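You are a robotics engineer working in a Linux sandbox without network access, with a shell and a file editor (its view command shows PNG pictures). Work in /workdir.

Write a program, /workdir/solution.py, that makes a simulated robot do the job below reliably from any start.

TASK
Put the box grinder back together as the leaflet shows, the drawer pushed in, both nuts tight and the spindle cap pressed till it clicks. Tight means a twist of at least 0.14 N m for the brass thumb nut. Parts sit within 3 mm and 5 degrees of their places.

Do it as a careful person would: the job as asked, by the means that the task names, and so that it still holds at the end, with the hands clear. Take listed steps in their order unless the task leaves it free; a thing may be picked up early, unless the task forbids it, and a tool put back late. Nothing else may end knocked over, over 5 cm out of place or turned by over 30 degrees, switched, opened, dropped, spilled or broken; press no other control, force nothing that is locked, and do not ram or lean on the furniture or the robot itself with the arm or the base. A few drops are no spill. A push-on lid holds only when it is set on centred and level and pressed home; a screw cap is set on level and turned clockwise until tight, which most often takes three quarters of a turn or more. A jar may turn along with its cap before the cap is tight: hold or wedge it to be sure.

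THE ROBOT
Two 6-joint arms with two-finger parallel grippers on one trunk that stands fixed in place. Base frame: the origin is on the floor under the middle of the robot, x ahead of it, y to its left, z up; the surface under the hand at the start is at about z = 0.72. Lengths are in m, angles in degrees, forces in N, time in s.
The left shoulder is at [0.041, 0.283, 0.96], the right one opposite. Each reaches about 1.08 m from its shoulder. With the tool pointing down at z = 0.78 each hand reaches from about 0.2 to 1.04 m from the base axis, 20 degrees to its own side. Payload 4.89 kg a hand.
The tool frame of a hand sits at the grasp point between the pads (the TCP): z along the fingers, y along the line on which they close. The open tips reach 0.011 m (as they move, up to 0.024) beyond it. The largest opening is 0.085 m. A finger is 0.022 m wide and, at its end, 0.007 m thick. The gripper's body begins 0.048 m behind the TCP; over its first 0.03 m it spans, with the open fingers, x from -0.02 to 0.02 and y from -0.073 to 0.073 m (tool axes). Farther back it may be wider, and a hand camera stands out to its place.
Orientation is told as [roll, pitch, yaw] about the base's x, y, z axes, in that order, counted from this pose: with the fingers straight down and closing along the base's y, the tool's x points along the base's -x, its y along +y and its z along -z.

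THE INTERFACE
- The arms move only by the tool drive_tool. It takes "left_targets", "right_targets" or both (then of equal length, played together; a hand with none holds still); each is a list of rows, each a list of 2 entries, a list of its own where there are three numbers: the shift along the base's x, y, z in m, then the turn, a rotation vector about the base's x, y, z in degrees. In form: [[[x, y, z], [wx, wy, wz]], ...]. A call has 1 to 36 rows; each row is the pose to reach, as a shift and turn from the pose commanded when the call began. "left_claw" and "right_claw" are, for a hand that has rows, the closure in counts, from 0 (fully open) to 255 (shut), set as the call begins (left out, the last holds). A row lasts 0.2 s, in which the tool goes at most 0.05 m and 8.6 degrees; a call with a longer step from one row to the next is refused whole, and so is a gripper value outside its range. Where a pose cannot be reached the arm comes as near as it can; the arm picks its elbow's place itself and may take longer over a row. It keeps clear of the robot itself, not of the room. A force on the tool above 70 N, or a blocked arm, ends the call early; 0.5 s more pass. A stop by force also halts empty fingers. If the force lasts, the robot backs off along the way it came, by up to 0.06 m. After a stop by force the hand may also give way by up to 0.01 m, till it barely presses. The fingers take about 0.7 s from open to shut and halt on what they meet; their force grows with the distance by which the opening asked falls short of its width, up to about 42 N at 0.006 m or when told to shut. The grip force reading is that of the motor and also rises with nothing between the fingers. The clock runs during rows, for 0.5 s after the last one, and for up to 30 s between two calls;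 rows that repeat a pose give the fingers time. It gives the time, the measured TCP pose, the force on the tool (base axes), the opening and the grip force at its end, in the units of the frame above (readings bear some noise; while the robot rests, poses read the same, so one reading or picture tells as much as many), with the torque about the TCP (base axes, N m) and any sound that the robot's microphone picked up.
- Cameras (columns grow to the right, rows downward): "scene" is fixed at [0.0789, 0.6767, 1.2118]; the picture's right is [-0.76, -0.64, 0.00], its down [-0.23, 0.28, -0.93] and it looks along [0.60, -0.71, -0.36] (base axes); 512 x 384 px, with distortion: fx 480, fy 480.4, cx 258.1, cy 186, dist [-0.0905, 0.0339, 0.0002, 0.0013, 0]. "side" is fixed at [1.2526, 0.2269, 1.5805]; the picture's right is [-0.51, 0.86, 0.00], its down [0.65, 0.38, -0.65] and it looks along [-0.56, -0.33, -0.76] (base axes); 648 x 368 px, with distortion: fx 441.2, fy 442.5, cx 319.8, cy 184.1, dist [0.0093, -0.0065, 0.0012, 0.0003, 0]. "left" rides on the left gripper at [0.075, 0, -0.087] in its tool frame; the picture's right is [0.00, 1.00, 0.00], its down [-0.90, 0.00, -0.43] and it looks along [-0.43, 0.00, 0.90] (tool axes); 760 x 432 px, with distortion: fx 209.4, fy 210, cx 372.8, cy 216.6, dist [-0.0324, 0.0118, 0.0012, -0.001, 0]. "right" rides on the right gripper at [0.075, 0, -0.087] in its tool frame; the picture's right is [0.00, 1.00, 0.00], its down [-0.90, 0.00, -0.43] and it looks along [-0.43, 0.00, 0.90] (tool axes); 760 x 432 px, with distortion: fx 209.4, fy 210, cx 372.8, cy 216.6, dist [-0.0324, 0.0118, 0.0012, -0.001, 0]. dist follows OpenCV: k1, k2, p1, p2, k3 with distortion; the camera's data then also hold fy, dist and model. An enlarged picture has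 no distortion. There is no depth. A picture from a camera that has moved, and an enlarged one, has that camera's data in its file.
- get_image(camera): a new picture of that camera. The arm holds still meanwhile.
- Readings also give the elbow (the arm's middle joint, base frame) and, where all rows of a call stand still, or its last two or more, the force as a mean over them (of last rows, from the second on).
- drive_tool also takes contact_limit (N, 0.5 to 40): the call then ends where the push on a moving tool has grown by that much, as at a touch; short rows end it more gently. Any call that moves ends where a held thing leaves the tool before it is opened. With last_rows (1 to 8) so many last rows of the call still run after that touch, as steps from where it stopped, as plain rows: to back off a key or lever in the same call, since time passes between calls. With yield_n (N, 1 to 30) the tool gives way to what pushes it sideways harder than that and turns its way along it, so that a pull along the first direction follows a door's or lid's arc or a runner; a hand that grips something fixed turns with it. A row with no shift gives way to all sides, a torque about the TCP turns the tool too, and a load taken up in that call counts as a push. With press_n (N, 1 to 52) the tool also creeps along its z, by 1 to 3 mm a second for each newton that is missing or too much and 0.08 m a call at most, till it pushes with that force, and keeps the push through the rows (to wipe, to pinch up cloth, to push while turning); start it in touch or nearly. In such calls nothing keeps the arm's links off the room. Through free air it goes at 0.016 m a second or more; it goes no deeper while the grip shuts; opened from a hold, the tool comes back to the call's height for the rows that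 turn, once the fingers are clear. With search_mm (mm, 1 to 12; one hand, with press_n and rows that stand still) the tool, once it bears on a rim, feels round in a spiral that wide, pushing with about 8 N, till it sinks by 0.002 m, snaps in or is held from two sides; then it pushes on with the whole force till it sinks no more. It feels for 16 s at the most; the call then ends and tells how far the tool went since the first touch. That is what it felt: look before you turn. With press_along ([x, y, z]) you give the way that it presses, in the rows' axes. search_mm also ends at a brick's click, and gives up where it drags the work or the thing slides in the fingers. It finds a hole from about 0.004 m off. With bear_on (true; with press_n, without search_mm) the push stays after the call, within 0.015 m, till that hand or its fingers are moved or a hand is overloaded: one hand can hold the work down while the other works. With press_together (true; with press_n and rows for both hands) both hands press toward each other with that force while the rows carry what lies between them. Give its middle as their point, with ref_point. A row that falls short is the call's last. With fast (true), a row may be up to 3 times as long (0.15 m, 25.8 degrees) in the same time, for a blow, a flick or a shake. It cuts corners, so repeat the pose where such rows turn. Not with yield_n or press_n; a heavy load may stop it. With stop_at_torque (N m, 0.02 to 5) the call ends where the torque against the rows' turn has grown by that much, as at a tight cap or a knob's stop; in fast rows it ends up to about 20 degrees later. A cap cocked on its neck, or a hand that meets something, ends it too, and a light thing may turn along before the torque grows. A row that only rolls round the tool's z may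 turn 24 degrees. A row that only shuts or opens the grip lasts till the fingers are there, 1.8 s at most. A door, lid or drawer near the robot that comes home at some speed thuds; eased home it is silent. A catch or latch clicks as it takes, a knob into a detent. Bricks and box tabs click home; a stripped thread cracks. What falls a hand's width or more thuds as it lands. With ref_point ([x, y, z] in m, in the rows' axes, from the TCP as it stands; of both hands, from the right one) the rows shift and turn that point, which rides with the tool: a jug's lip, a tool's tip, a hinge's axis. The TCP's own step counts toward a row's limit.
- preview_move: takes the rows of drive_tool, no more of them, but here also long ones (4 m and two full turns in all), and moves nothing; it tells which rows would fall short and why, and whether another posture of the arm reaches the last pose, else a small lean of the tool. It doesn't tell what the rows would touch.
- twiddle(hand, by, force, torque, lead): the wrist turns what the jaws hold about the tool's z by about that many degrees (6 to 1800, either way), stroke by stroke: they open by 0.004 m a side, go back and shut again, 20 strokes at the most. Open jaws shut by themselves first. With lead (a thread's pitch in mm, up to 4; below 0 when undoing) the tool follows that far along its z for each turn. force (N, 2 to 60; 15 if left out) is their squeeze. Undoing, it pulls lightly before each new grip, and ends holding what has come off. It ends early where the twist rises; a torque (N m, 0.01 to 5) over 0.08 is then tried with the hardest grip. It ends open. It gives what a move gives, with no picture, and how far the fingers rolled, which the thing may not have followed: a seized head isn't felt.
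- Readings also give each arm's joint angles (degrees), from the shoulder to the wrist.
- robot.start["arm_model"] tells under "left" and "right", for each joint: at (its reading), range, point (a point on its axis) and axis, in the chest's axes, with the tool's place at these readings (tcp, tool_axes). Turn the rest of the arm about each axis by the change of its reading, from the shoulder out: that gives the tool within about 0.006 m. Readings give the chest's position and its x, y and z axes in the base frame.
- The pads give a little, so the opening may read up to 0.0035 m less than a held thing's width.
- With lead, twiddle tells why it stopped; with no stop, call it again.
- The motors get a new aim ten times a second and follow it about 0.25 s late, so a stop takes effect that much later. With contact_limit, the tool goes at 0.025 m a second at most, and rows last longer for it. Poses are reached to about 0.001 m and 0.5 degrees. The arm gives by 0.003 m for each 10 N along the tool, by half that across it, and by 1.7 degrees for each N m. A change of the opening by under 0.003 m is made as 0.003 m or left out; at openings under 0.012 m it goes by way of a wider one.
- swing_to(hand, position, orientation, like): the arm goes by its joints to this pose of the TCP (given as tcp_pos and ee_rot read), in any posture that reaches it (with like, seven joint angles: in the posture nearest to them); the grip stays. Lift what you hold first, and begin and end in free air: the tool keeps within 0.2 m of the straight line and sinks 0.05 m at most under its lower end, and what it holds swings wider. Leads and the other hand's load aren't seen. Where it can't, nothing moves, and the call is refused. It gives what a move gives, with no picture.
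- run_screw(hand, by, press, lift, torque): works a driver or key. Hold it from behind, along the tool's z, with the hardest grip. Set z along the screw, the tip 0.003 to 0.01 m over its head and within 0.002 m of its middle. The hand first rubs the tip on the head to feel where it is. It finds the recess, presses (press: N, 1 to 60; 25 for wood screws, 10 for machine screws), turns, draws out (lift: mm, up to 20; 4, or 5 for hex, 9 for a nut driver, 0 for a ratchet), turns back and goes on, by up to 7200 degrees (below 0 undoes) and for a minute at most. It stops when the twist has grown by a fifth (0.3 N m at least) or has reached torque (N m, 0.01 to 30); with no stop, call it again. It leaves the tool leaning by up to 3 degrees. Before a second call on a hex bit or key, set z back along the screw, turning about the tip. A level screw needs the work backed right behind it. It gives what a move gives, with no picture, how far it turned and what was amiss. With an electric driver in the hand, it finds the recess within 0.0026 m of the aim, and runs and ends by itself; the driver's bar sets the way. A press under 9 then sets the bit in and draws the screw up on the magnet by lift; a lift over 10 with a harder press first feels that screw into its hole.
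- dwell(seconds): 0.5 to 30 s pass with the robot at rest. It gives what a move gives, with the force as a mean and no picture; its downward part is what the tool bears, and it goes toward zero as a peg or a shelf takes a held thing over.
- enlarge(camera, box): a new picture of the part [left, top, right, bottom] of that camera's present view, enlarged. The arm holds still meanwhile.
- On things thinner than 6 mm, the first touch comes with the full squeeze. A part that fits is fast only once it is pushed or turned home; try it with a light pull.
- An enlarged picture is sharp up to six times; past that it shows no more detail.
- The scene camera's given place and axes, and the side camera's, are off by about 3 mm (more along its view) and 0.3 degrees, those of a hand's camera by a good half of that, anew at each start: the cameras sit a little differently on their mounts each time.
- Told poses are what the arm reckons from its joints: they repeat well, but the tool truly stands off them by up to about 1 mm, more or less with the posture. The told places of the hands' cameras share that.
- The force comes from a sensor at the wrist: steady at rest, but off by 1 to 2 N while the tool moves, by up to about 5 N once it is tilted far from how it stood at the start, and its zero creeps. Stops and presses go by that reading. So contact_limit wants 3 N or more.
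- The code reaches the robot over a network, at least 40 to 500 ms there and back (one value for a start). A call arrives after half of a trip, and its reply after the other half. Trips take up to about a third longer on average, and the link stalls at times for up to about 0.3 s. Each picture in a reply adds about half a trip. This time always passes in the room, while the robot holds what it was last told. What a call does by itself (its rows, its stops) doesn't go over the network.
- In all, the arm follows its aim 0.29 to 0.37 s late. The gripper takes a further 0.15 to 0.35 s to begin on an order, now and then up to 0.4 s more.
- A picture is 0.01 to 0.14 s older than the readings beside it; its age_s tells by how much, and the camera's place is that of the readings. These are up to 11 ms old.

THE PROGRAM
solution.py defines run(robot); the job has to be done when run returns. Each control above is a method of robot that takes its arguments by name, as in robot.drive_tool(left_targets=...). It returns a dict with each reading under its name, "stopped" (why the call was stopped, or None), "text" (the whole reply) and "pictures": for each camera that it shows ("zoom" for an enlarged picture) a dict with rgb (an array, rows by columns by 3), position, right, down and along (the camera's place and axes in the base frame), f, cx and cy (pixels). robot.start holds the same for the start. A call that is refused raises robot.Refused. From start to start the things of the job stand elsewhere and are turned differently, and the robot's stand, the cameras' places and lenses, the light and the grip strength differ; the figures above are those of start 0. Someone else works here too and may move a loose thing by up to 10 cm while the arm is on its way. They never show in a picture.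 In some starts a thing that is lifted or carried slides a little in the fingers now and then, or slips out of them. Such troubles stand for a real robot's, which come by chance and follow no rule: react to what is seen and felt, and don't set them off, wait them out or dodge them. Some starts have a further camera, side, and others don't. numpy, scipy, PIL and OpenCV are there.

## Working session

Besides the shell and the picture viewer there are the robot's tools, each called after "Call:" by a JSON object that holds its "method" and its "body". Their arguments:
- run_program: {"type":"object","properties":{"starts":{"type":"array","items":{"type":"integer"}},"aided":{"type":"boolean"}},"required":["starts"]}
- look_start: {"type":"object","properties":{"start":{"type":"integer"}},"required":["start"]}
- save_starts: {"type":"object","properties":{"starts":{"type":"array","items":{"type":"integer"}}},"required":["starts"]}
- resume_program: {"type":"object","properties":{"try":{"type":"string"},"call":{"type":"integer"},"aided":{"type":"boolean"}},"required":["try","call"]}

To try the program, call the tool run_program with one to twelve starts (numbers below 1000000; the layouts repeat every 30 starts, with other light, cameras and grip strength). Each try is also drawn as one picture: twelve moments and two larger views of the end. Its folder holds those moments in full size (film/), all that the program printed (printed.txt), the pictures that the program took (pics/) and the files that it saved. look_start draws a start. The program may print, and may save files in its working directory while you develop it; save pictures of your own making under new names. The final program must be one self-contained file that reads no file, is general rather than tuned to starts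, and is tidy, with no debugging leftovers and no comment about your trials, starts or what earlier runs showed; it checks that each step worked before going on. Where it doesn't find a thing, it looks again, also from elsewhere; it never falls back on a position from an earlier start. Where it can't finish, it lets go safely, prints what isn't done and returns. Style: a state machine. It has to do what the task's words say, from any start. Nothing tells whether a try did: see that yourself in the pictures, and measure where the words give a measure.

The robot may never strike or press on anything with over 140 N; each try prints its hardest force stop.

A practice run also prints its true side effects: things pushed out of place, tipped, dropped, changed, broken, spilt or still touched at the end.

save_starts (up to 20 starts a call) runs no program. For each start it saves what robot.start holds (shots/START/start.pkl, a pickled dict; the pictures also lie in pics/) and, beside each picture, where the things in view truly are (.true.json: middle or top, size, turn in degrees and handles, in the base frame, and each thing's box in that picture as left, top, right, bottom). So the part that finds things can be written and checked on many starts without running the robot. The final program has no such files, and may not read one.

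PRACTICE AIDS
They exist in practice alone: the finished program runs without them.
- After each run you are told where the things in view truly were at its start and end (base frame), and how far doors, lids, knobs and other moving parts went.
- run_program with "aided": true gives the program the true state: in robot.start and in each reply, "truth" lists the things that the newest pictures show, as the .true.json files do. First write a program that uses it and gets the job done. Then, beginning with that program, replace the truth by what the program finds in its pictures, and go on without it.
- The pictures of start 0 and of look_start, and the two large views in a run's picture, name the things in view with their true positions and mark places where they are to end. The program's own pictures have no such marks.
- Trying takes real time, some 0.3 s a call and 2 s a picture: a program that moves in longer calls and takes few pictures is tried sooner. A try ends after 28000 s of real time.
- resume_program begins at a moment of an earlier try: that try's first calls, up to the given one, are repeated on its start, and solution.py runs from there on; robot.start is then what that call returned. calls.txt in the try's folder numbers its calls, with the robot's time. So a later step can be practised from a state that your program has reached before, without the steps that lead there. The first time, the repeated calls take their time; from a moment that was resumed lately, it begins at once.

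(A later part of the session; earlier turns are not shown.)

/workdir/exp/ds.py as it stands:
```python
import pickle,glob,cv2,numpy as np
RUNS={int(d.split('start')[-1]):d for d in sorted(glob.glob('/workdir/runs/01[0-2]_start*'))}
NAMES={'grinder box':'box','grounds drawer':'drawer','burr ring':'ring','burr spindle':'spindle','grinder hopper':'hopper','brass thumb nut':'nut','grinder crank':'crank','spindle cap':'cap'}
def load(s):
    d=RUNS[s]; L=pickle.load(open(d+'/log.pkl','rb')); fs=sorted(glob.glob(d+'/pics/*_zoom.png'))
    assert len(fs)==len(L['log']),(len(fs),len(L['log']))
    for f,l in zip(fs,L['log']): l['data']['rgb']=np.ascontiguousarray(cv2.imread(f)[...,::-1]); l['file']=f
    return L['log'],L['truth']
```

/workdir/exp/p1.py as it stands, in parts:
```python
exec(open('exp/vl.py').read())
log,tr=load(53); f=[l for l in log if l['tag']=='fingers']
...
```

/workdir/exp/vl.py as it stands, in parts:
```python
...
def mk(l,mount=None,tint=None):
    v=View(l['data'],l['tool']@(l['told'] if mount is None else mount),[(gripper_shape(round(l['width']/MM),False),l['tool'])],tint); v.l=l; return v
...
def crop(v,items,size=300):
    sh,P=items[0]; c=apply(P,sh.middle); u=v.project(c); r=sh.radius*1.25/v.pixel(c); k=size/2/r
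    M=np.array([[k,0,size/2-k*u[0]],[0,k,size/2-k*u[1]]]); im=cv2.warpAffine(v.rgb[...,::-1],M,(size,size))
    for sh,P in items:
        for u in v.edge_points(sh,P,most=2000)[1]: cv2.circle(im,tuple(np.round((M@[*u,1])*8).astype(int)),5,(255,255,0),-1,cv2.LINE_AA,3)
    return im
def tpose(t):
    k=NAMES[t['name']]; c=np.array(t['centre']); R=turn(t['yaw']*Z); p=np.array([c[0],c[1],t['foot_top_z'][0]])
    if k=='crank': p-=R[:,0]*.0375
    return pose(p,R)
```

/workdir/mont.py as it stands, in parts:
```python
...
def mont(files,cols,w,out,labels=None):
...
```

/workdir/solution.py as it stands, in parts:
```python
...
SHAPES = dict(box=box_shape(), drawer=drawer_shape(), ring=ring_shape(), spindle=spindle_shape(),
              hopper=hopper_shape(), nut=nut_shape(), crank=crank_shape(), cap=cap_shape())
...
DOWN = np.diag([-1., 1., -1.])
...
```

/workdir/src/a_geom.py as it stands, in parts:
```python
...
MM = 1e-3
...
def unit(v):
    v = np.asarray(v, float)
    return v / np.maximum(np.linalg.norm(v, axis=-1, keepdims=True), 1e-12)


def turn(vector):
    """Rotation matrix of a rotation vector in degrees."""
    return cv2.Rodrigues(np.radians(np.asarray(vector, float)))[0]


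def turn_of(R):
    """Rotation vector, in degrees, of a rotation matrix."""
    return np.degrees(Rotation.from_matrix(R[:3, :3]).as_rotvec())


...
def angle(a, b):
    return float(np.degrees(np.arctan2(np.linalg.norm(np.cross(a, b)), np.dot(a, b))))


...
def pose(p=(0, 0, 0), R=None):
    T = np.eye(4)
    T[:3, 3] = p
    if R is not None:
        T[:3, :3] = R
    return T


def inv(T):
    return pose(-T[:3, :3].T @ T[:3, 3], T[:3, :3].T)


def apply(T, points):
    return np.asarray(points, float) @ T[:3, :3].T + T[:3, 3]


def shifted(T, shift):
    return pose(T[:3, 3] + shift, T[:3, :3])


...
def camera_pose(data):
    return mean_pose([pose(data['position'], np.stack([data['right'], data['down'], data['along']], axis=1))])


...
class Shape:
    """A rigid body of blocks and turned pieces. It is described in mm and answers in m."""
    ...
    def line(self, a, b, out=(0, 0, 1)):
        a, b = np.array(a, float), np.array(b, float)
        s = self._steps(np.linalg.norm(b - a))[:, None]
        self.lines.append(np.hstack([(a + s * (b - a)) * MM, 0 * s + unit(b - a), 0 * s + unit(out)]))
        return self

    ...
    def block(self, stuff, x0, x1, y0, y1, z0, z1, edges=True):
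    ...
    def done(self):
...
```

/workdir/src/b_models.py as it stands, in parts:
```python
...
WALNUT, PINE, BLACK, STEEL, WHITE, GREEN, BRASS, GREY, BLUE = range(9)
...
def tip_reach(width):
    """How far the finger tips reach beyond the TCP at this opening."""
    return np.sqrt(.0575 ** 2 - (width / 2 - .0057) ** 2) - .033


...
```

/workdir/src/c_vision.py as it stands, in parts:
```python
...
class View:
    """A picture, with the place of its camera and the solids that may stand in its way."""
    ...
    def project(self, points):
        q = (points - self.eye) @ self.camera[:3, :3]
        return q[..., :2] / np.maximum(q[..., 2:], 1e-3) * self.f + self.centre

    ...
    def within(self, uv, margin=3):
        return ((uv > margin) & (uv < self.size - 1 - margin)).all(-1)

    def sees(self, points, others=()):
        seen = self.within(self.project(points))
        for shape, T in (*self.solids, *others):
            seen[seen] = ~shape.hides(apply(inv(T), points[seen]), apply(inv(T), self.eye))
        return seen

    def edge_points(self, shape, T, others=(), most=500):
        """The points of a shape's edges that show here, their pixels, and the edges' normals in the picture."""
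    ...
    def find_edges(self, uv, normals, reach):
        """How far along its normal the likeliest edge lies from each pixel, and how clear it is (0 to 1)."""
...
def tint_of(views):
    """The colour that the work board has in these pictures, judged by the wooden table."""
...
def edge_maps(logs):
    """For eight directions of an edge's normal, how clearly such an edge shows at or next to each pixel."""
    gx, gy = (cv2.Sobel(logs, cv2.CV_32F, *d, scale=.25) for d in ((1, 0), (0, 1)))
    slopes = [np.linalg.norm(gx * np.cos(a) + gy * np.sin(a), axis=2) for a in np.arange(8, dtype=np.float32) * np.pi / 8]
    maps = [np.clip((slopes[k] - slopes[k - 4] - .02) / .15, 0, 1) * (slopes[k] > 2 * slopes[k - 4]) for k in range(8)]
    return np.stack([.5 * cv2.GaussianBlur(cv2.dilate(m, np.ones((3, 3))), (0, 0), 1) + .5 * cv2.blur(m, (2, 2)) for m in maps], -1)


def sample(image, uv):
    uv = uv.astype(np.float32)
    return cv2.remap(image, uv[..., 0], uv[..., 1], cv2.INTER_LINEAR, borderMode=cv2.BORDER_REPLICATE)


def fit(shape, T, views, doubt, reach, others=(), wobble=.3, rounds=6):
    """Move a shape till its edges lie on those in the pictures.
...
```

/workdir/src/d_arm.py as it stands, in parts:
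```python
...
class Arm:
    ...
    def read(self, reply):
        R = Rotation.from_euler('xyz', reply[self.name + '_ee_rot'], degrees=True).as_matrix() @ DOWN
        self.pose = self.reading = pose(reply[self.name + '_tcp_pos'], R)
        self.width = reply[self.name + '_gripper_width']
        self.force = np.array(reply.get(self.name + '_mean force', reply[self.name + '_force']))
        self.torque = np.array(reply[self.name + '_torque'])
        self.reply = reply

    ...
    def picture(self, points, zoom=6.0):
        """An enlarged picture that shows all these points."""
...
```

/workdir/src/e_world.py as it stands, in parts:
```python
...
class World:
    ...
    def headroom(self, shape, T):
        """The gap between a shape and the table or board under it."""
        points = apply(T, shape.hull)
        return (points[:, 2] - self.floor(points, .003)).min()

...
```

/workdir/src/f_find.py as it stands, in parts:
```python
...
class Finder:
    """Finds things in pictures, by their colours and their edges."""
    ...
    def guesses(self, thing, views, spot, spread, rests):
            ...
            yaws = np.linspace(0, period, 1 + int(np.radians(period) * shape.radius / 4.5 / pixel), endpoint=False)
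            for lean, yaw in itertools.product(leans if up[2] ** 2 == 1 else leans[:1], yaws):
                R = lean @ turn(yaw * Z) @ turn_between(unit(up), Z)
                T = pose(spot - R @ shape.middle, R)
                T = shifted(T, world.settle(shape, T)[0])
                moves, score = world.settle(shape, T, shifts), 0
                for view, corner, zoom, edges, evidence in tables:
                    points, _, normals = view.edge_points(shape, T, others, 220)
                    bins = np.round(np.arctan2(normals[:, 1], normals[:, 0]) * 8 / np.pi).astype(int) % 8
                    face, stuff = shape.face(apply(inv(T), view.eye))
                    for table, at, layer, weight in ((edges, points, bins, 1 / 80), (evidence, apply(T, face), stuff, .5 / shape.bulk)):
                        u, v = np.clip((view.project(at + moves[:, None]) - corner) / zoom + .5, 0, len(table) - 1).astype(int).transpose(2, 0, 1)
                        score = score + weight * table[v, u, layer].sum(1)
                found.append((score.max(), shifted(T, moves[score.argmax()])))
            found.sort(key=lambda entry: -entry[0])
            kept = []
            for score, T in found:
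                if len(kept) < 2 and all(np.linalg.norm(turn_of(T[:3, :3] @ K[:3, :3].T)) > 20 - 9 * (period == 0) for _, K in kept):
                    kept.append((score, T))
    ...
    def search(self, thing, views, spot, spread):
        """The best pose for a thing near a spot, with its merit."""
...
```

View /workdir/v/a.png

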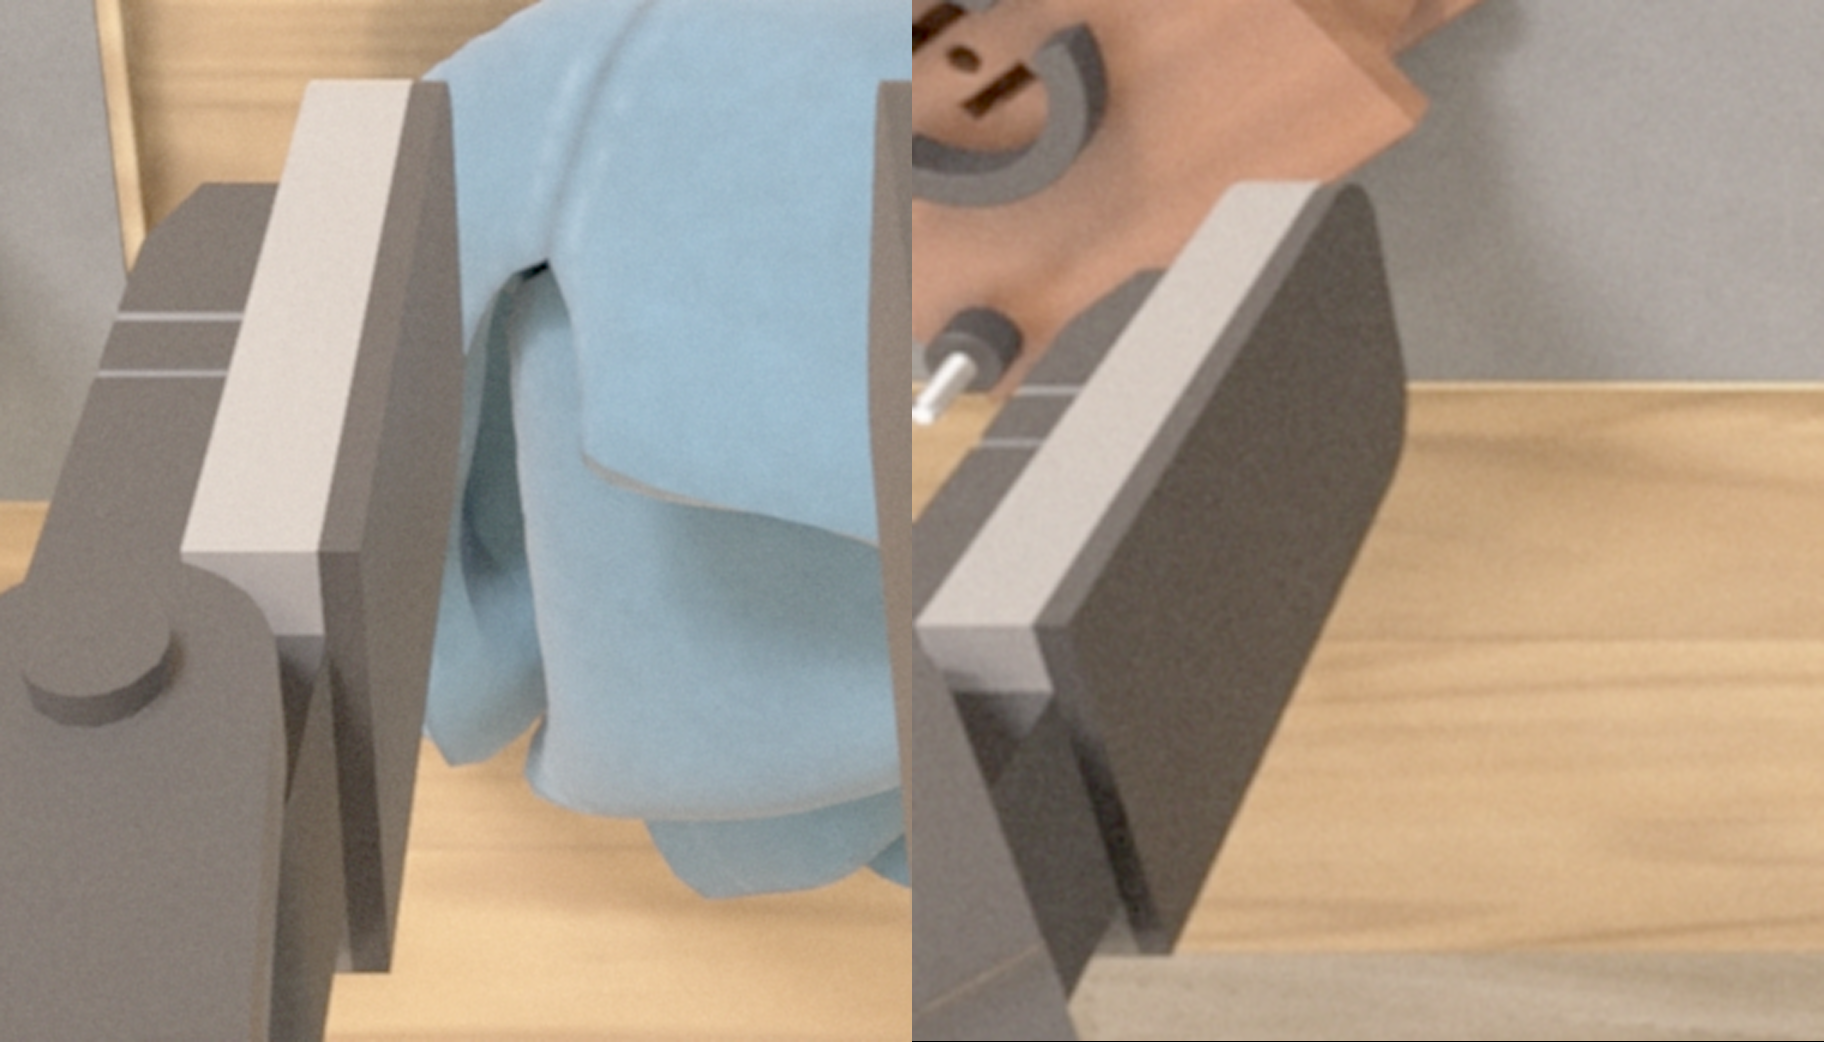

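```bash
cd /workdir && cat > exp/p2.py <<'E'
exec(open('exp/vl.py').read())
# joint fit of pad lines; q = shared dims
N='a b zr zt yf zf t7 dzo slope'.split(); q0=np.array([1.8,7.3,-37.5,-1.5,0,-37.5,0,0,0.])
def lines(q,w,open_):
    a,b,zr,zt,yf,zf,t7,dzo,sl=q; h=w/2; t=tip_reach(w*MM)/MM+dzo*open_; out=[]
    for k in(-1,1):
        for A,B,n in[((11,b,-36),(11,b,-6),14),((11,a,-36),(11,a,-6),14),((11,a+.5,zr),(11,b-1,zr),5),((11,a+1,zt),(11,b-1,zt),5),((-11,yf,-36),(-11,yf,-7),14),((-11,.4,zf),(-11,1.5,zf),2),((-5,yf,t7),(5,yf,t7),5)]:
            A,B=np.array(A,float),np.array(B,float); s=np.linspace(0,1,n)[:,None]; P=A+s*(B-A); P[:,1]+=sl*(P[:,2]+19)*.01; P=(P+[0,h,t])*[1,k,1]*MM
            out.append(np.hstack([P,0*P+unit((B-A)*[1,k,1])]))
    return np.vstack(out)
cams=[]
for s in sorted(RUNS):
    log,tr=load(s)
    for h in('left','right'):
        f=[l for l in log if l['tag']=='fingers' and l['hand']==h]; told=[l for l in log if l['hand']==h][-1]['told']
        cams.append(dict(s=s,h=h,told=told,views=[View(l['data'],told,[],None) for l in f],w=[l['width']/MM for l in f]))
ex=lambda x:pose(x[:3]*MM,turn(x[3:6]))
nq=len(q0); q=q0.copy(); X_=np.zeros((len(cams),8))
def model(c,q,x,i):
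    L=lines(q,c['w'][i]+x[6+i],i); v=c['views'][i]; v.camera=shifted(c['told'],x[:3]*MM)@pose(R=turn(x[3:6]))
    uv=v.project(L[:,:3]); return uv,unit(v.project(L[:,:3]+1e-4*L[:,3:])-uv)[:,::-1]*[1,-1]
# coarse init by brute force
for c,x in zip(cams,X_):
    v=c['views'][1]; E=edge_maps(cv2.GaussianBlur(v.log,(0,0),1)); best=-1
    for d in itertools.product(np.arange(-5,5.1,.5),np.arange(-5,5.1,.5),np.arange(-5,5.1,1)):
        y=np.r_[d,0,0,0,0,0]
        if best<0: uv,n=model(c,q,y*0,1); L=lines(q,c['w'][1],1)[:,:3]; bins=np.round(np.arctan2(n[:,1],n[:,0])*8/np.pi).astype(int)%8
        uv=v.project(L-np.array(d)*MM).round().astype(int); sc=E[uv[:,1].clip(0,433),uv[:,0].clip(0,759),bins].mean()
        if sc>best: best=sc; x[:3]=d
for it,reach in enumerate((8,6,4,3,3,3)):
    H=np.zeros((nq+8*len(cams),)*2); g=np.zeros(len(H)); res=[[],[]]
    for ci,(c,x) in enumerate(zip(cams,X_)):
        for i in(0,1):
            uv,n=model(c,q,x,i); rr=reach*(2-i); d,w=c['views'][i].find_edges(uv,n,rr); J=np.zeros((len(d),len(H)))
            for j in range(nq): J[:,j]=((model(c,q+.01*np.eye(nq)[j],x,i)[0]-uv)*n).sum(1)/.01
            for j in range(8): J[:,nq+8*ci+j]=((model(c,q,x+.01*np.eye(8)[j],i)[0]-uv)*n).sum(1)/.01
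            sc=rr/4; w=w*c['views'][i].within(uv)/(1+(d/sc)**2)/(sc**2)/2; H+=J.T@(J*w[:,None]); g+=J.T@(w*d); res[i].append(d)
    pr=1/np.r_[[2.]*nq,np.tile([1.7,1.7,1.7,.17,.17,.17,.3,.3],len(cams))]**2; cur=np.r_[q-q0,X_.ravel()]
    st=np.linalg.solve(H+np.diag(pr),g-pr*cur); q+=st[:nq]; X_+=st[nq:].reshape(-1,8)
print(dict(zip(N,q.round(2).tolist()))); print('mean',X_.mean(0),'sd',X_.std(0)); print(np.sqrt(np.diag(np.linalg.inv(H+np.diag(pr))))[nq:nq+8])
for c,x in list(zip(cams,X_))[:24]: print(c['s'],c['h'],x,np.array(c['w'])+x[6:], c['told'][:3,3]*1000)
sp=np.cumsum([14,14,5,5,14,2,5]*2)[:-1]
for i in(0,1): print([(float(np.median(a).round(1)),float((1.5*np.median(np.abs(a-np.median(a)))).round(1))) for a in np.split(np.array(res[i]),sp,1)])
pickle.dump({(c['s'],c['h']):shifted(c['told'],x[:3]*MM)@pose(R=turn(x[3:6])) for c,x in zip(cams,X_)},open('v/mounts.pkl','wb'))
E
python3 exp/p2.py
```

```text
{'a': 1.66, 'b': 6.77, 'zr': -37.09, 'zt': -2.89, 'yf': 0.15, 'zf': -36.99, 't7': 0.51, 'dzo': 0.05, 'slope': 0.03}
mean [-0.08 -0.6  -0.   -0.    0.04 -0.03 -0.09  0.09] sd [0.85 1.22 1.56 0.09 0.09 0.11 0.13 0.09]
[0.18 0.18 0.37 0.09 0.08 0.04 0.08 0.13]
30 left [ 0.23 -1.12 -2.09 -0.13 -0.    0.07  0.13  0.2 ] [21.93 85.2 ] [ 74.67   0.46 -86.1 ]
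30 right [-0.31  0.11 -0.92 -0.16  0.08  0.14  0.01  0.23] [21.81 84.83] [ 75.04   0.02 -87.12]
32 left [ 1.72 -1.54 -2.22  0.06 -0.04  0.02  0.07  0.01] [21.97 85.31] [ 74.58   0.51 -86.13]
32 right [-1.64  1.45  1.67  0.08  0.09  0.01 -0.06  0.15] [21.84 84.95] [ 75.11   0.13 -87.03]
34 left [-0.07 -3.32  0.34 -0.13  0.1   0.01 -0.37  0.09] [21.33 84.79] [ 74.58   0.36 -86.08]
34 right [-1.28 -0.68 -0.26 -0.06  0.03 -0.17 -0.04  0.18] [21.26 84.88] [ 75.06   0.06 -87.11]
35 left [-1.46 -1.21  0.49 -0.08  0.09 -0.1   0.04 -0.03] [21.64 85.17] [ 74.56   0.57 -86.03]
35 right [ 0.35  0.3   0.19  0.09  0.12 -0.13 -0.1  -0.03] [22.   84.77] [ 74.99  -0.08 -87.2 ]
36 left [-0.82 -2.06 -2.39  0.13  0.03 -0.02 -0.12  0.09] [21.78 85.29] [ 74.74   0.48 -86.05]
36 right [ 0.5  -0.3  -1.3   0.01 -0.04  0.16  0.11 -0.04] [22.01 84.86] [ 74.98   0.1  -87.13]
42 left [ 0.8  -0.51  1.7  -0.04 -0.02 -0.13 -0.12  0.11] [21.78 84.91] [ 74.59   0.43 -86.05]
42 right [ 0.78 -2.06  0.99 -0.16 -0.15 -0.04 -0.06  0.12] [21.24 85.32] [ 75.01   0.16 -87.04]
45 left [ 0.71  0.91 -2.33 -0.05  0.01  0.07  0.05 -0.04] [21.15 85.26] [ 74.59   0.56 -86.11]
45 right [ 0.82 -1.95  1.01  0.08  0.04  0.05  0.08  0.1 ] [21.18 84.9 ] [ 74.97   0.05 -87.1 ]
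49 left [ 1.12 -2.59  0.07  0.06  0.02 -0.22 -0.04  0.14] [21.76 85.24] [ 74.54   0.51 -85.99]
49 right [-0.8  -0.78  3.36 -0.   -0.04 -0.21 -0.1   0.14] [21.4  85.24] [ 74.98   0.07 -87.08]
50 left [-0.42 -0.29  1.2   0.08 -0.03 -0.21 -0.22  0.02] [21.88 84.92] [ 74.63   0.47 -86.03]
50 right [-0.97  1.26  0.56  0.04  0.11  0.03 -0.06  0.22] [22.04 85.12] [ 75.03   0.06 -87.1 ]
53 left [ 0.08  1.21 -0.24 -0.02  0.    0.01 -0.32  0.09] [21.28 84.89] [ 74.71   0.54 -86.09]
53 right [ 0.61  0.12  0.56  0.   -0.01 -0.08 -0.22  0.19] [21.88 84.99] [ 74.98   0.03 -87.18]
54 left [-0.49 -0.89 -0.54  0.02 -0.03 -0.04 -0.19 -0.07] [21.81 85.23] [ 74.52   0.51 -86.08]
54 right [-0.41 -0.3   2.66  0.18  0.26  0.07 -0.17 -0.01] [21.43 84.99] [ 74.99   0.07 -87.17]
55 left [-0.23 -0.71 -2.62 -0.1   0.18  0.03 -0.13  0.15] [21.97 85.25] [ 74.58   0.49 -86.1 ]
55 right [-0.84  0.5   0.04  0.05  0.16  0.04 -0.25  0.07] [21.85 85.17] [ 74.99   0.09 -87.12]
[(-0.2, 0.2), (0.1, 0.2), (-0.1, 0.2), (0.4, 0.2), (-0.3, 0.2), (-0.0, 0.3), (-0.3, 0.2), (0.0, 0.1), (-0.3, 0.2), (0.2, 0.2), (-0.3, 0.3), (-0.1, 0.1), (-0.1, 0.3), (-0.0, 0.1)]
[(0.1, 0.1), (-0.0, 0.2), (0.1, 0.1), (-0.0, 0.2), (0.1, 0.2), (0.0, 0.3), (0.1, 0.2), (-0.0, 0.1), (0.2, 0.2), (0.0, 0.1), (0.3, 0.3), (-0.0, 0.1), (0.0, 0.2), (0.1, 0.1)]
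```

```bash
cd /workdir && cat > exp/p3.py <<'E'
exec(open('exp/vl.py').read())
import collections
for s in (0,1,2,3):
    st=pickle.load(open(f'shots/{s}/start.pkl','rb'))
    for h in('left','right'):
        R=Rotation.from_euler('xyz',st[h+'_ee_rot'],degrees=True).as_matrix()@DOWN; T=pose(st[h+'_tcp_pos'],R); M=inv(T)@camera_pose(st['pictures'][h])
        print(s,h,M[:3,3]*1000,turn_of(M), (np.array(st['arm_model'][h]['tcp'])+st['chest position']-T[:3,3])*1000)
mounts=pickle.load(open('v/mounts.pkl','rb')); E=collections.defaultdict(list)
for s in sorted(RUNS):
    log,tr=load(s)
    for t in tr:
        if t['name'] not in NAMES or t['tilt']>0 or NAMES[t['name']] in('drawer','crank'): continue
        k=NAMES[t['name']]; ls=[l for l in log if l['tag']==k and np.linalg.norm(l['seed']-t['centre'])<.015]; h=ls[0]['hand']
        r=[]
        for cal in(0,1):
            vs=[mk(l,mounts[s,h] if cal else None) for l in ls]; P=fit(SHAPES[k],tpose(t),vs,(3,3,3,.1,.1,2),4,wobble=.2); r+=list((P-tpose(t))[:3,3]*1000)
        E[h].append(r); E[k].append(r)
for k,e in E.items(): print(k,len(e),np.mean(e,0),np.std(e,0))
E
python3 exp/p3.py
```

```text
0 left [ 74.6   0.5 -86.2] [-19.93 -20.01  88.36] [0.2 0.1 0.1]
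0 right [ 74.7  -0.3 -87.5] [-19.97 -20.06  88.38] [0.4 0.1 0.3]
1 left [ 74.5   0.6 -85.9] [-20.03 -19.93  88.42] [ 0.   0.  -0.1]
1 right [ 75.2   -0.03 -87.  ] [-20.06 -19.91  88.38] [ 0.   0.  -0.1]
2 left [ 74.8   0.4 -86.1] [-19.93 -20.04  88.5 ] [ 0.1 -0.1  0.1]
2 right [ 74.7   0.1 -86.9] [-19.91 -20.03  88.45] [ 0.4 -0.2 -0.1]
3 left [ 74.65   0.88 -86.03] [-20.02 -19.98  88.49] [-0.2  0.4 -0.1]
3 right [ 75.05   0.23 -87.23] [-19.96 -19.97  88.47] [0.  0.2 0. ]
right 39 [-0.82 -0.34  0.92 -0.6  -0.09  0.44] [0.76 1.36 1.2  0.29 0.37 0.61]
box 12 [-0.11 -0.01  1.22 -0.41 -0.17  1.48] [1.37 1.59 1.21 0.39 0.49 0.36]
spindle 7 [-0.47 -0.01 -0.15 -0.14  0.25  0.32] [0.97 1.71 1.3  0.45 0.4  0.54]
left 27 [ 0.06  1.01 -0.12 -0.32  0.24  0.51] [1.16 1.31 1.73 0.39 0.4  0.81]
hopper 12 [-0.23  1.12 -0.06 -0.48  0.19  0.71] [1.05 1.29 1.62 0.2  0.37 0.41]
nut 19 [-0.8  -0.09  0.83 -0.67  0.01  0.07] [0.71 1.38 1.3  0.28 0.34 0.32]
cap 9 [-0.9   0.    1.08 -0.68 -0.02  0.57] [0.71 1.5  1.22 0.23 0.41 0.24]
ring 7 [ 0.06  0.36 -0.85 -0.25  0.13 -0.53] [1.02 1.04 1.55 0.3  0.34 0.38]
```

```bash
cd /workdir && python3 - <<'E'
s=open('src/b_models.py').read()
s+='''

def pads_shape(width):
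    """The edges of the finger pads that the hand's own camera sees."""
    h, t = width / 2 / MM, tip_reach(width) / MM
    s = Shape(1.5)
    for k in (-1, 1):
        s.block(BLACK, -10, 10, (h + 1) * k, (h + 6) * k, t - 36, t - 4, edges=False)
        for a, b in (((11, 6.77, -36), (11, 6.77, -6)), ((11, 1.66, -36), (11, 1.66, -6)), ((11, 2.1, -37.05), (11, 6.3, -37.05)),
                     ((11, 2.2, -2.87), (11, 6.3, -2.87)), ((-11, .15, -36), (-11, .15, -7)), ((-5, .15, .53), (5, .15, .53)),
                     ((-11, .2, -36.95), (-11, 1.6, -36.95))):
            s.line(*((np.array([a, b]) + [0, h, t]) * [1, k, 1]), X)
    return s.done()
'''
open('src/b_models.py','w').write(s)
s=open('src/c_vision.py').read()
s+='''

def true_mount(view, tool, width):
    """Where a hand's camera sits in the tool frame, judged by the finger pads in its picture."""
    shape = pads_shape(width)
    points, _, normals = view.edge_points(shape, tool)
    shifts = np.mgrid[-12:13, -12:13, -12:13:2].reshape(3, -1).T * MM / 2
    u, v = np.clip(view.project(points + shifts[:, None]) + .5, 0, view.size - 1).astype(int).transpose(2, 0, 1)
    score = edge_maps(cv2.GaussianBlur(view.log, (0, 0), 1))[v, u, edge_bins(normals)].mean(1)
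    seen = fit(shape, shifted(tool, shifts[score.argmax()]), [view], (2, 2, 2, .12, .12, .12), 1.2, wobble=.001)
    return inv(seen) @ view.camera
'''
s=s.replace('''def sample(image, uv):''','''def edge_bins(normals):
    return np.round(np.arctan2(normals[:, 1], normals[:, 0]) * 8 / np.pi).astype(int) % 8


def sample(image, uv):''')
open('src/c_vision.py','w').write(s)
s=open('src/f_find.py').read()
s=s.replace("""                    bins = np.round(np.arctan2(normals[:, 1], normals[:, 0]) * 8 / np.pi).astype(int) % 8
""","").replace("(edges, points, bins, 1 / 80)","(edges, points, edge_bins(normals), 1 / 80)")
open('src/f_find.py','w').write(s)
E
cat > exp/p4.py <<'E'
exec(open('exp/vl.py').read())
mounts=pickle.load(open('v/mounts.pkl','rb')); E=[]
for s in sorted(RUNS):
    log,tr=load(s)
    for l in log:
        if l['tag']=='fingers' and l['width']>.08:
            t0=time.time(); M=true_mount(View(l['data'],l['tool']@l['told'],[],None),l['tool'],(l['width']+.0851)/2)
            D=M@inv(mounts[s,l['hand']]); E.append(np.r_[apply(D,[0,0,.02])*1000-[0,0,20],turn_of(D),time.time()-t0])
print(np.mean(E,0),np.std(E,0),np.abs(E).max(0))
E
python3 exp/p4.py
```

```text
[-0.02  0.02  0.02  0.02 -0.01  0.04  0.14] [0.08 0.03 0.13 0.05 0.08 0.06 0.02] [0.17 0.07 0.25 0.14 0.17 0.14 0.2 ]
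```

```bash
cd /workdir && python3 - <<'E'
s=open('exp/vl.py').read()
s+='''
MOUNTS=pickle.load(open('/workdir/v/mounts.pkl','rb'))
def views_of(s):
    log,tr=load(s); vs=[mk(l,MOUNTS[s,l['hand']]) for l in log if l['tag']!='fingers']
    tint={h:tint_of([v for v in vs if v.l['hand']==h and v.l['tag']=='survey']) for h in('left','right')}
    for v in vs: v.tint=tint[v.l['hand']]
    return vs,tr
def world_of(s):
    w=pickle.load(open(f'v/w{s}.pkl','rb')); W=World(); W.board,W.table,W.clutter=w['board'],w['table'],w['clutter']
    for n,T in w['poses'].items(): W[n].pose=T
    return W
'''
open('exp/vl.py','w').write(s)
E
cat > exp/s3.py <<'E'
exec(open('exp/vl.py').read())
# close-up search
ims=[];lb=[]; rng=np.random.default_rng(0)
for s in map(int,sys.argv[2:]):
    vs,tr=views_of(s); W=world_of(s); F=Finder(W); out=str(s)
    for n in('spindle','crank','nut 1','nut 2'): W[n].pose=None
    for t in tr:
        k=NAMES.get(t['name'])
        if not k: continue
        cv=[v for v in vs if v.l['tag']==k and np.linalg.norm(v.l['seed']-t['centre'])<.015]; th=W['nut 1' if k=='nut' else k]
        t0=time.time(); m,T=F.search(th,cv,np.array(t['centre'])+rng.normal(0,.003,3)*[1,1,0],.008+.2*th.shape.radius)
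        tilt=angle(T[:3,2],Z); alt=[(a[0],angle(B[:3,2],Z)) for a,B in F.found[1:] if B is not None and angle(B[:3,2],T[:3,2])>20]
        out+=f" {k} {m[0]:.2f}/{m[1]:.2f}/{m[2]:.2f} t{tilt:.0f}:{t['tilt']}"+(f" ({alt[0][0]:.2f} t{alt[0][1]:.0f})" if alt else '')+f" z{W.headroom(th.shape,T)*1000:.1f}|"
        if k not in('box','hopper') and (t['tilt']>3 or tilt>3): ims.append(crop(cv[1],[(th.shape,T)],240)); lb.append(f'{s} {tilt:.0f}:{t["tilt"]}')
    print(out,flush=True)
mont(ims,8,240,sys.argv[1],lb)
E
export OMP_NUM_THREADS=1 OPENBLAS_NUM_THREADS=1; (python3 exp/s3.py v/a.png 30 32 34 35 36 42 > v/o1.txt 2>&1 &  python3 exp/s3.py v/b.png 45 49 50 53 54 55 > v/o2.txt 2>&1; wait); cat v/o1.txt v/o2.txt; python3 -c "
import cv2,numpy as np;cv2.imwrite('v/a.png',np.vstack([cv2.imread('v/a.png'),cv2.imread('v/b.png')]))"
```

```text
30 box 0.94/0.84/0.64 t0:0 z1.1| drawer 0.87/0.78/0.31 t11:10 z2.2| ring 1.07/0.93/0.34 t16:16 (0.93 t164) z-2.8| spindle 1.13/0.76/0.48 t0:0 z-3.9| hopper 1.09/0.90/0.56 t0:0 z1.3| crank 0.83/0.78/0.17 t83:79 (0.12 t94) z0.4| nut 1.10/0.93/0.70 t2:0 (0.87 t178) z0.5| nut 1.12/0.93/0.71 t1:0 (0.88 t178) z0.5| cap 1.04/0.83/0.42 t0:0 (0.89 t180) z1.4|
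32 box 0.97/0.77/0.67 t0:0 z-0.3| drawer 0.78/0.72/0.39 t0:0 z0.4| ring 1.14/0.93/0.50 t0:0 (0.86 t180) z-1.7| spindle 0.88/0.72/0.19 t0:0 z-2.1| hopper 1.09/0.90/0.55 t0:0 z-0.1| crank 1.02/0.87/0.28 t0:0 (0.28 t167) z-0.4| nut 1.09/0.95/0.63 t2:0 (0.83 t177) z-1.2| nut 1.09/0.92/0.63 t47:47 (0.60 t172) z-5.5| cap 0.83/0.76/0.22 t0:0 (0.58 t172) z0.5|
34 box 0.89/0.80/0.56 t0:0 z1.5| drawer 0.77/0.77/0.19 t1:0 z2.6| ring 1.16/0.95/0.45 t5:5 (0.93 t175) z-1.2| spindle 0.75/0.60/0.27 t0:0 z-1.0| hopper 1.02/0.88/0.49 t0:0 z2.0| crank 0.81/0.76/0.12 t90:90 (0.14 t3) z1.6| nut 1.15/0.92/0.49 t89:90 (0.77 t91) z0.6| nut 1.07/0.93/0.66 t14:14 (0.88 t166) z-4.6| cap 0.94/0.81/0.26 t0:0 (0.76 t179) z2.4|
35 box 0.92/0.81/0.66 t0:0 z2.0| drawer 0.93/0.80/0.41 t0:0 z0.7| ring 1.02/0.98/0.11 t0:0 (0.80 t180) z0.2| spindle 0.92/0.70/0.22 t98:97 z-0.8| hopper 1.05/0.88/0.53 t0:0 z2.2| crank 1.17/0.88/0.56 t8:8 (0.27 t167) z1.2| nut 0.97/0.95/0.40 t2:0 (0.67 t90) z-0.0| nut 1.09/0.93/0.68 t2:0 (0.86 t178) z0.6| cap 0.95/0.79/0.32 t0:0 (0.68 t174) z1.6|
36 box 0.95/0.80/0.70 t0:0 z1.0| drawer 0.76/0.75/0.26 t8:8 z1.8| ring 1.07/0.97/0.21 t25:25 (0.82 t155) z-4.1| spindle 0.74/0.60/0.37 t98:97 z-2.1| hopper 1.09/0.90/0.57 t0:0 z0.3| crank 1.18/0.88/0.53 t0:0 (0.36 t167) z1.0| nut 1.11/0.94/0.68 t2:0 (0.92 t178) z0.1| nut 1.11/0.95/0.66 t2:0 (0.94 t177) z0.1| cap 1.05/0.86/0.32 t0:0 (0.83 t180) z1.1|
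42 box 0.92/0.83/0.62 t0:0 z-0.4| drawer 0.80/0.73/0.41 t1:0 z0.3| ring 1.04/0.97/0.23 t0:0 (0.81 t180) z-2.0| spindle 0.77/0.72/0.19 t98:97 z-3.3| hopper 0.98/0.83/0.51 t0:0 z-0.5| crank 1.03/0.82/0.37 t0:0 (0.05 t97) z-0.6| nut 1.14/0.95/0.71 t2:0 (0.88 t178) z-1.1| nut 0.91/0.95/0.29 t2:0 (0.66 t178) z-2.0| cap 1.07/0.83/0.45 t0:0 (0.89 t180) z0.3|
45 box 0.96/0.88/0.59 t0:0 z1.5| drawer 0.77/0.70/0.37 t0:0 z1.7| ring 1.07/0.94/0.29 t0:0 (0.83 t180) z-0.0| spindle 0.84/0.74/0.09 t0:0 z-0.7| hopper 1.06/0.88/0.54 t0:0 z2.0| crank 1.19/0.89/0.48 t0:0 (0.41 t164) z1.2| nut 1.12/0.95/0.67 t1:0 (0.92 t178) z0.4| nut 1.10/0.92/0.61 t89:90 (0.77 t90) z0.6| cap 0.99/0.82/0.33 t0:0 (0.84 t179) z2.1|
49 box 1.02/0.87/0.63 t0:0 z-1.6| drawer 0.90/0.79/0.35 t0:0 z-1.5| ring 1.09/0.96/0.23 t19:19 (0.83 t162) z-4.7| spindle 1.00/0.76/0.18 t98:97 z-4.0| hopper 1.03/0.86/0.54 t0:0 z-1.0| crank 1.12/0.85/0.46 t0:0 (0.26 t167) z-1.6| nut 0.93/0.79/0.67 t1:0 (0.88 t178) z-1.1| nut 0.98/0.86/0.60 t2:0 (0.87 t178) z-1.6| cap 0.98/0.79/0.34 t87:86 (0.66 t4) z-1.6|
50 box 0.94/0.81/0.62 t0:0 z-0.2| drawer 0.87/0.71/0.52 t0:0 z1.5| ring 1.13/0.91/0.52 t17:18 (0.85 t163) z-3.6| spindle 0.84/0.68/0.23 t98:97 z-2.7| hopper 1.00/0.85/0.51 t0:0 z-0.2| crank 0.80/0.74/0.09 t90:90 (0.35 t101) z-0.4| nut 0.93/0.93/0.38 t2:0 (0.71 t178) z-0.7| nut 1.11/0.95/0.67 t2:0 (0.92 t178) z-0.6| cap 0.97/0.84/0.21 t0:0 (0.76 t180) z0.4|
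53 box 0.99/0.86/0.69 t0:0 z0.4| drawer 0.84/0.75/0.33 t10:10 z1.1| ring 1.06/0.95/0.28 t0:0 (0.81 t180) z-0.8| spindle 0.82/0.72/0.13 t1:0 z-0.9| hopper 1.08/0.89/0.55 t0:0 z0.8| crank 1.17/0.89/0.54 t7:7 (0.24 t166) z0.6| nut 1.12/0.94/0.69 t2:0 (0.85 t178) z-0.3| nut 1.28/0.93/0.57 t89:90 (0.89 t89) z-0.7| cap 1.07/0.85/0.39 t180:180 (1.07 t3) z1.1|
54 box 0.94/0.88/0.51 t0:0 z0.5| drawer 0.78/0.73/0.32 t0:0 z1.7| ring 1.11/0.94/0.31 t0:0 (0.83 t180) z-1.1| spindle 1.03/0.81/0.12 t0:0 z-3.7| hopper 1.00/0.85/0.52 t0:0 z0.6| crank 1.26/0.94/0.49 t8:7 (0.38 t159) z0.9| nut 1.05/0.95/0.55 t2:0 (0.83 t178) z-0.2| nut 1.04/0.94/0.56 t2:0 (0.66 t39) z0.2| cap 0.90/0.80/0.20 t0:0 (0.77 t180) z1.6|
55 box 0.96/0.83/0.64 t0:0 z1.1| drawer 0.84/0.75/0.34 t0:0 z1.0| ring 1.09/0.93/0.36 t0:0 (0.87 t180) z-0.4| spindle 0.84/0.75/0.07 t0:0 z-0.1| hopper 1.03/0.87/0.51 t0:0 z0.4| crank 1.15/0.90/0.40 t0:0 (0.30 t80) z0.5| nut 1.08/0.96/0.60 t2:0 (0.83 t178) z0.1| nut 1.04/0.90/0.63 t2:0 (0.73 t35) z0.8| cap 1.04/0.84/0.39 t3:180 (1.04 t180) z3.6|
```

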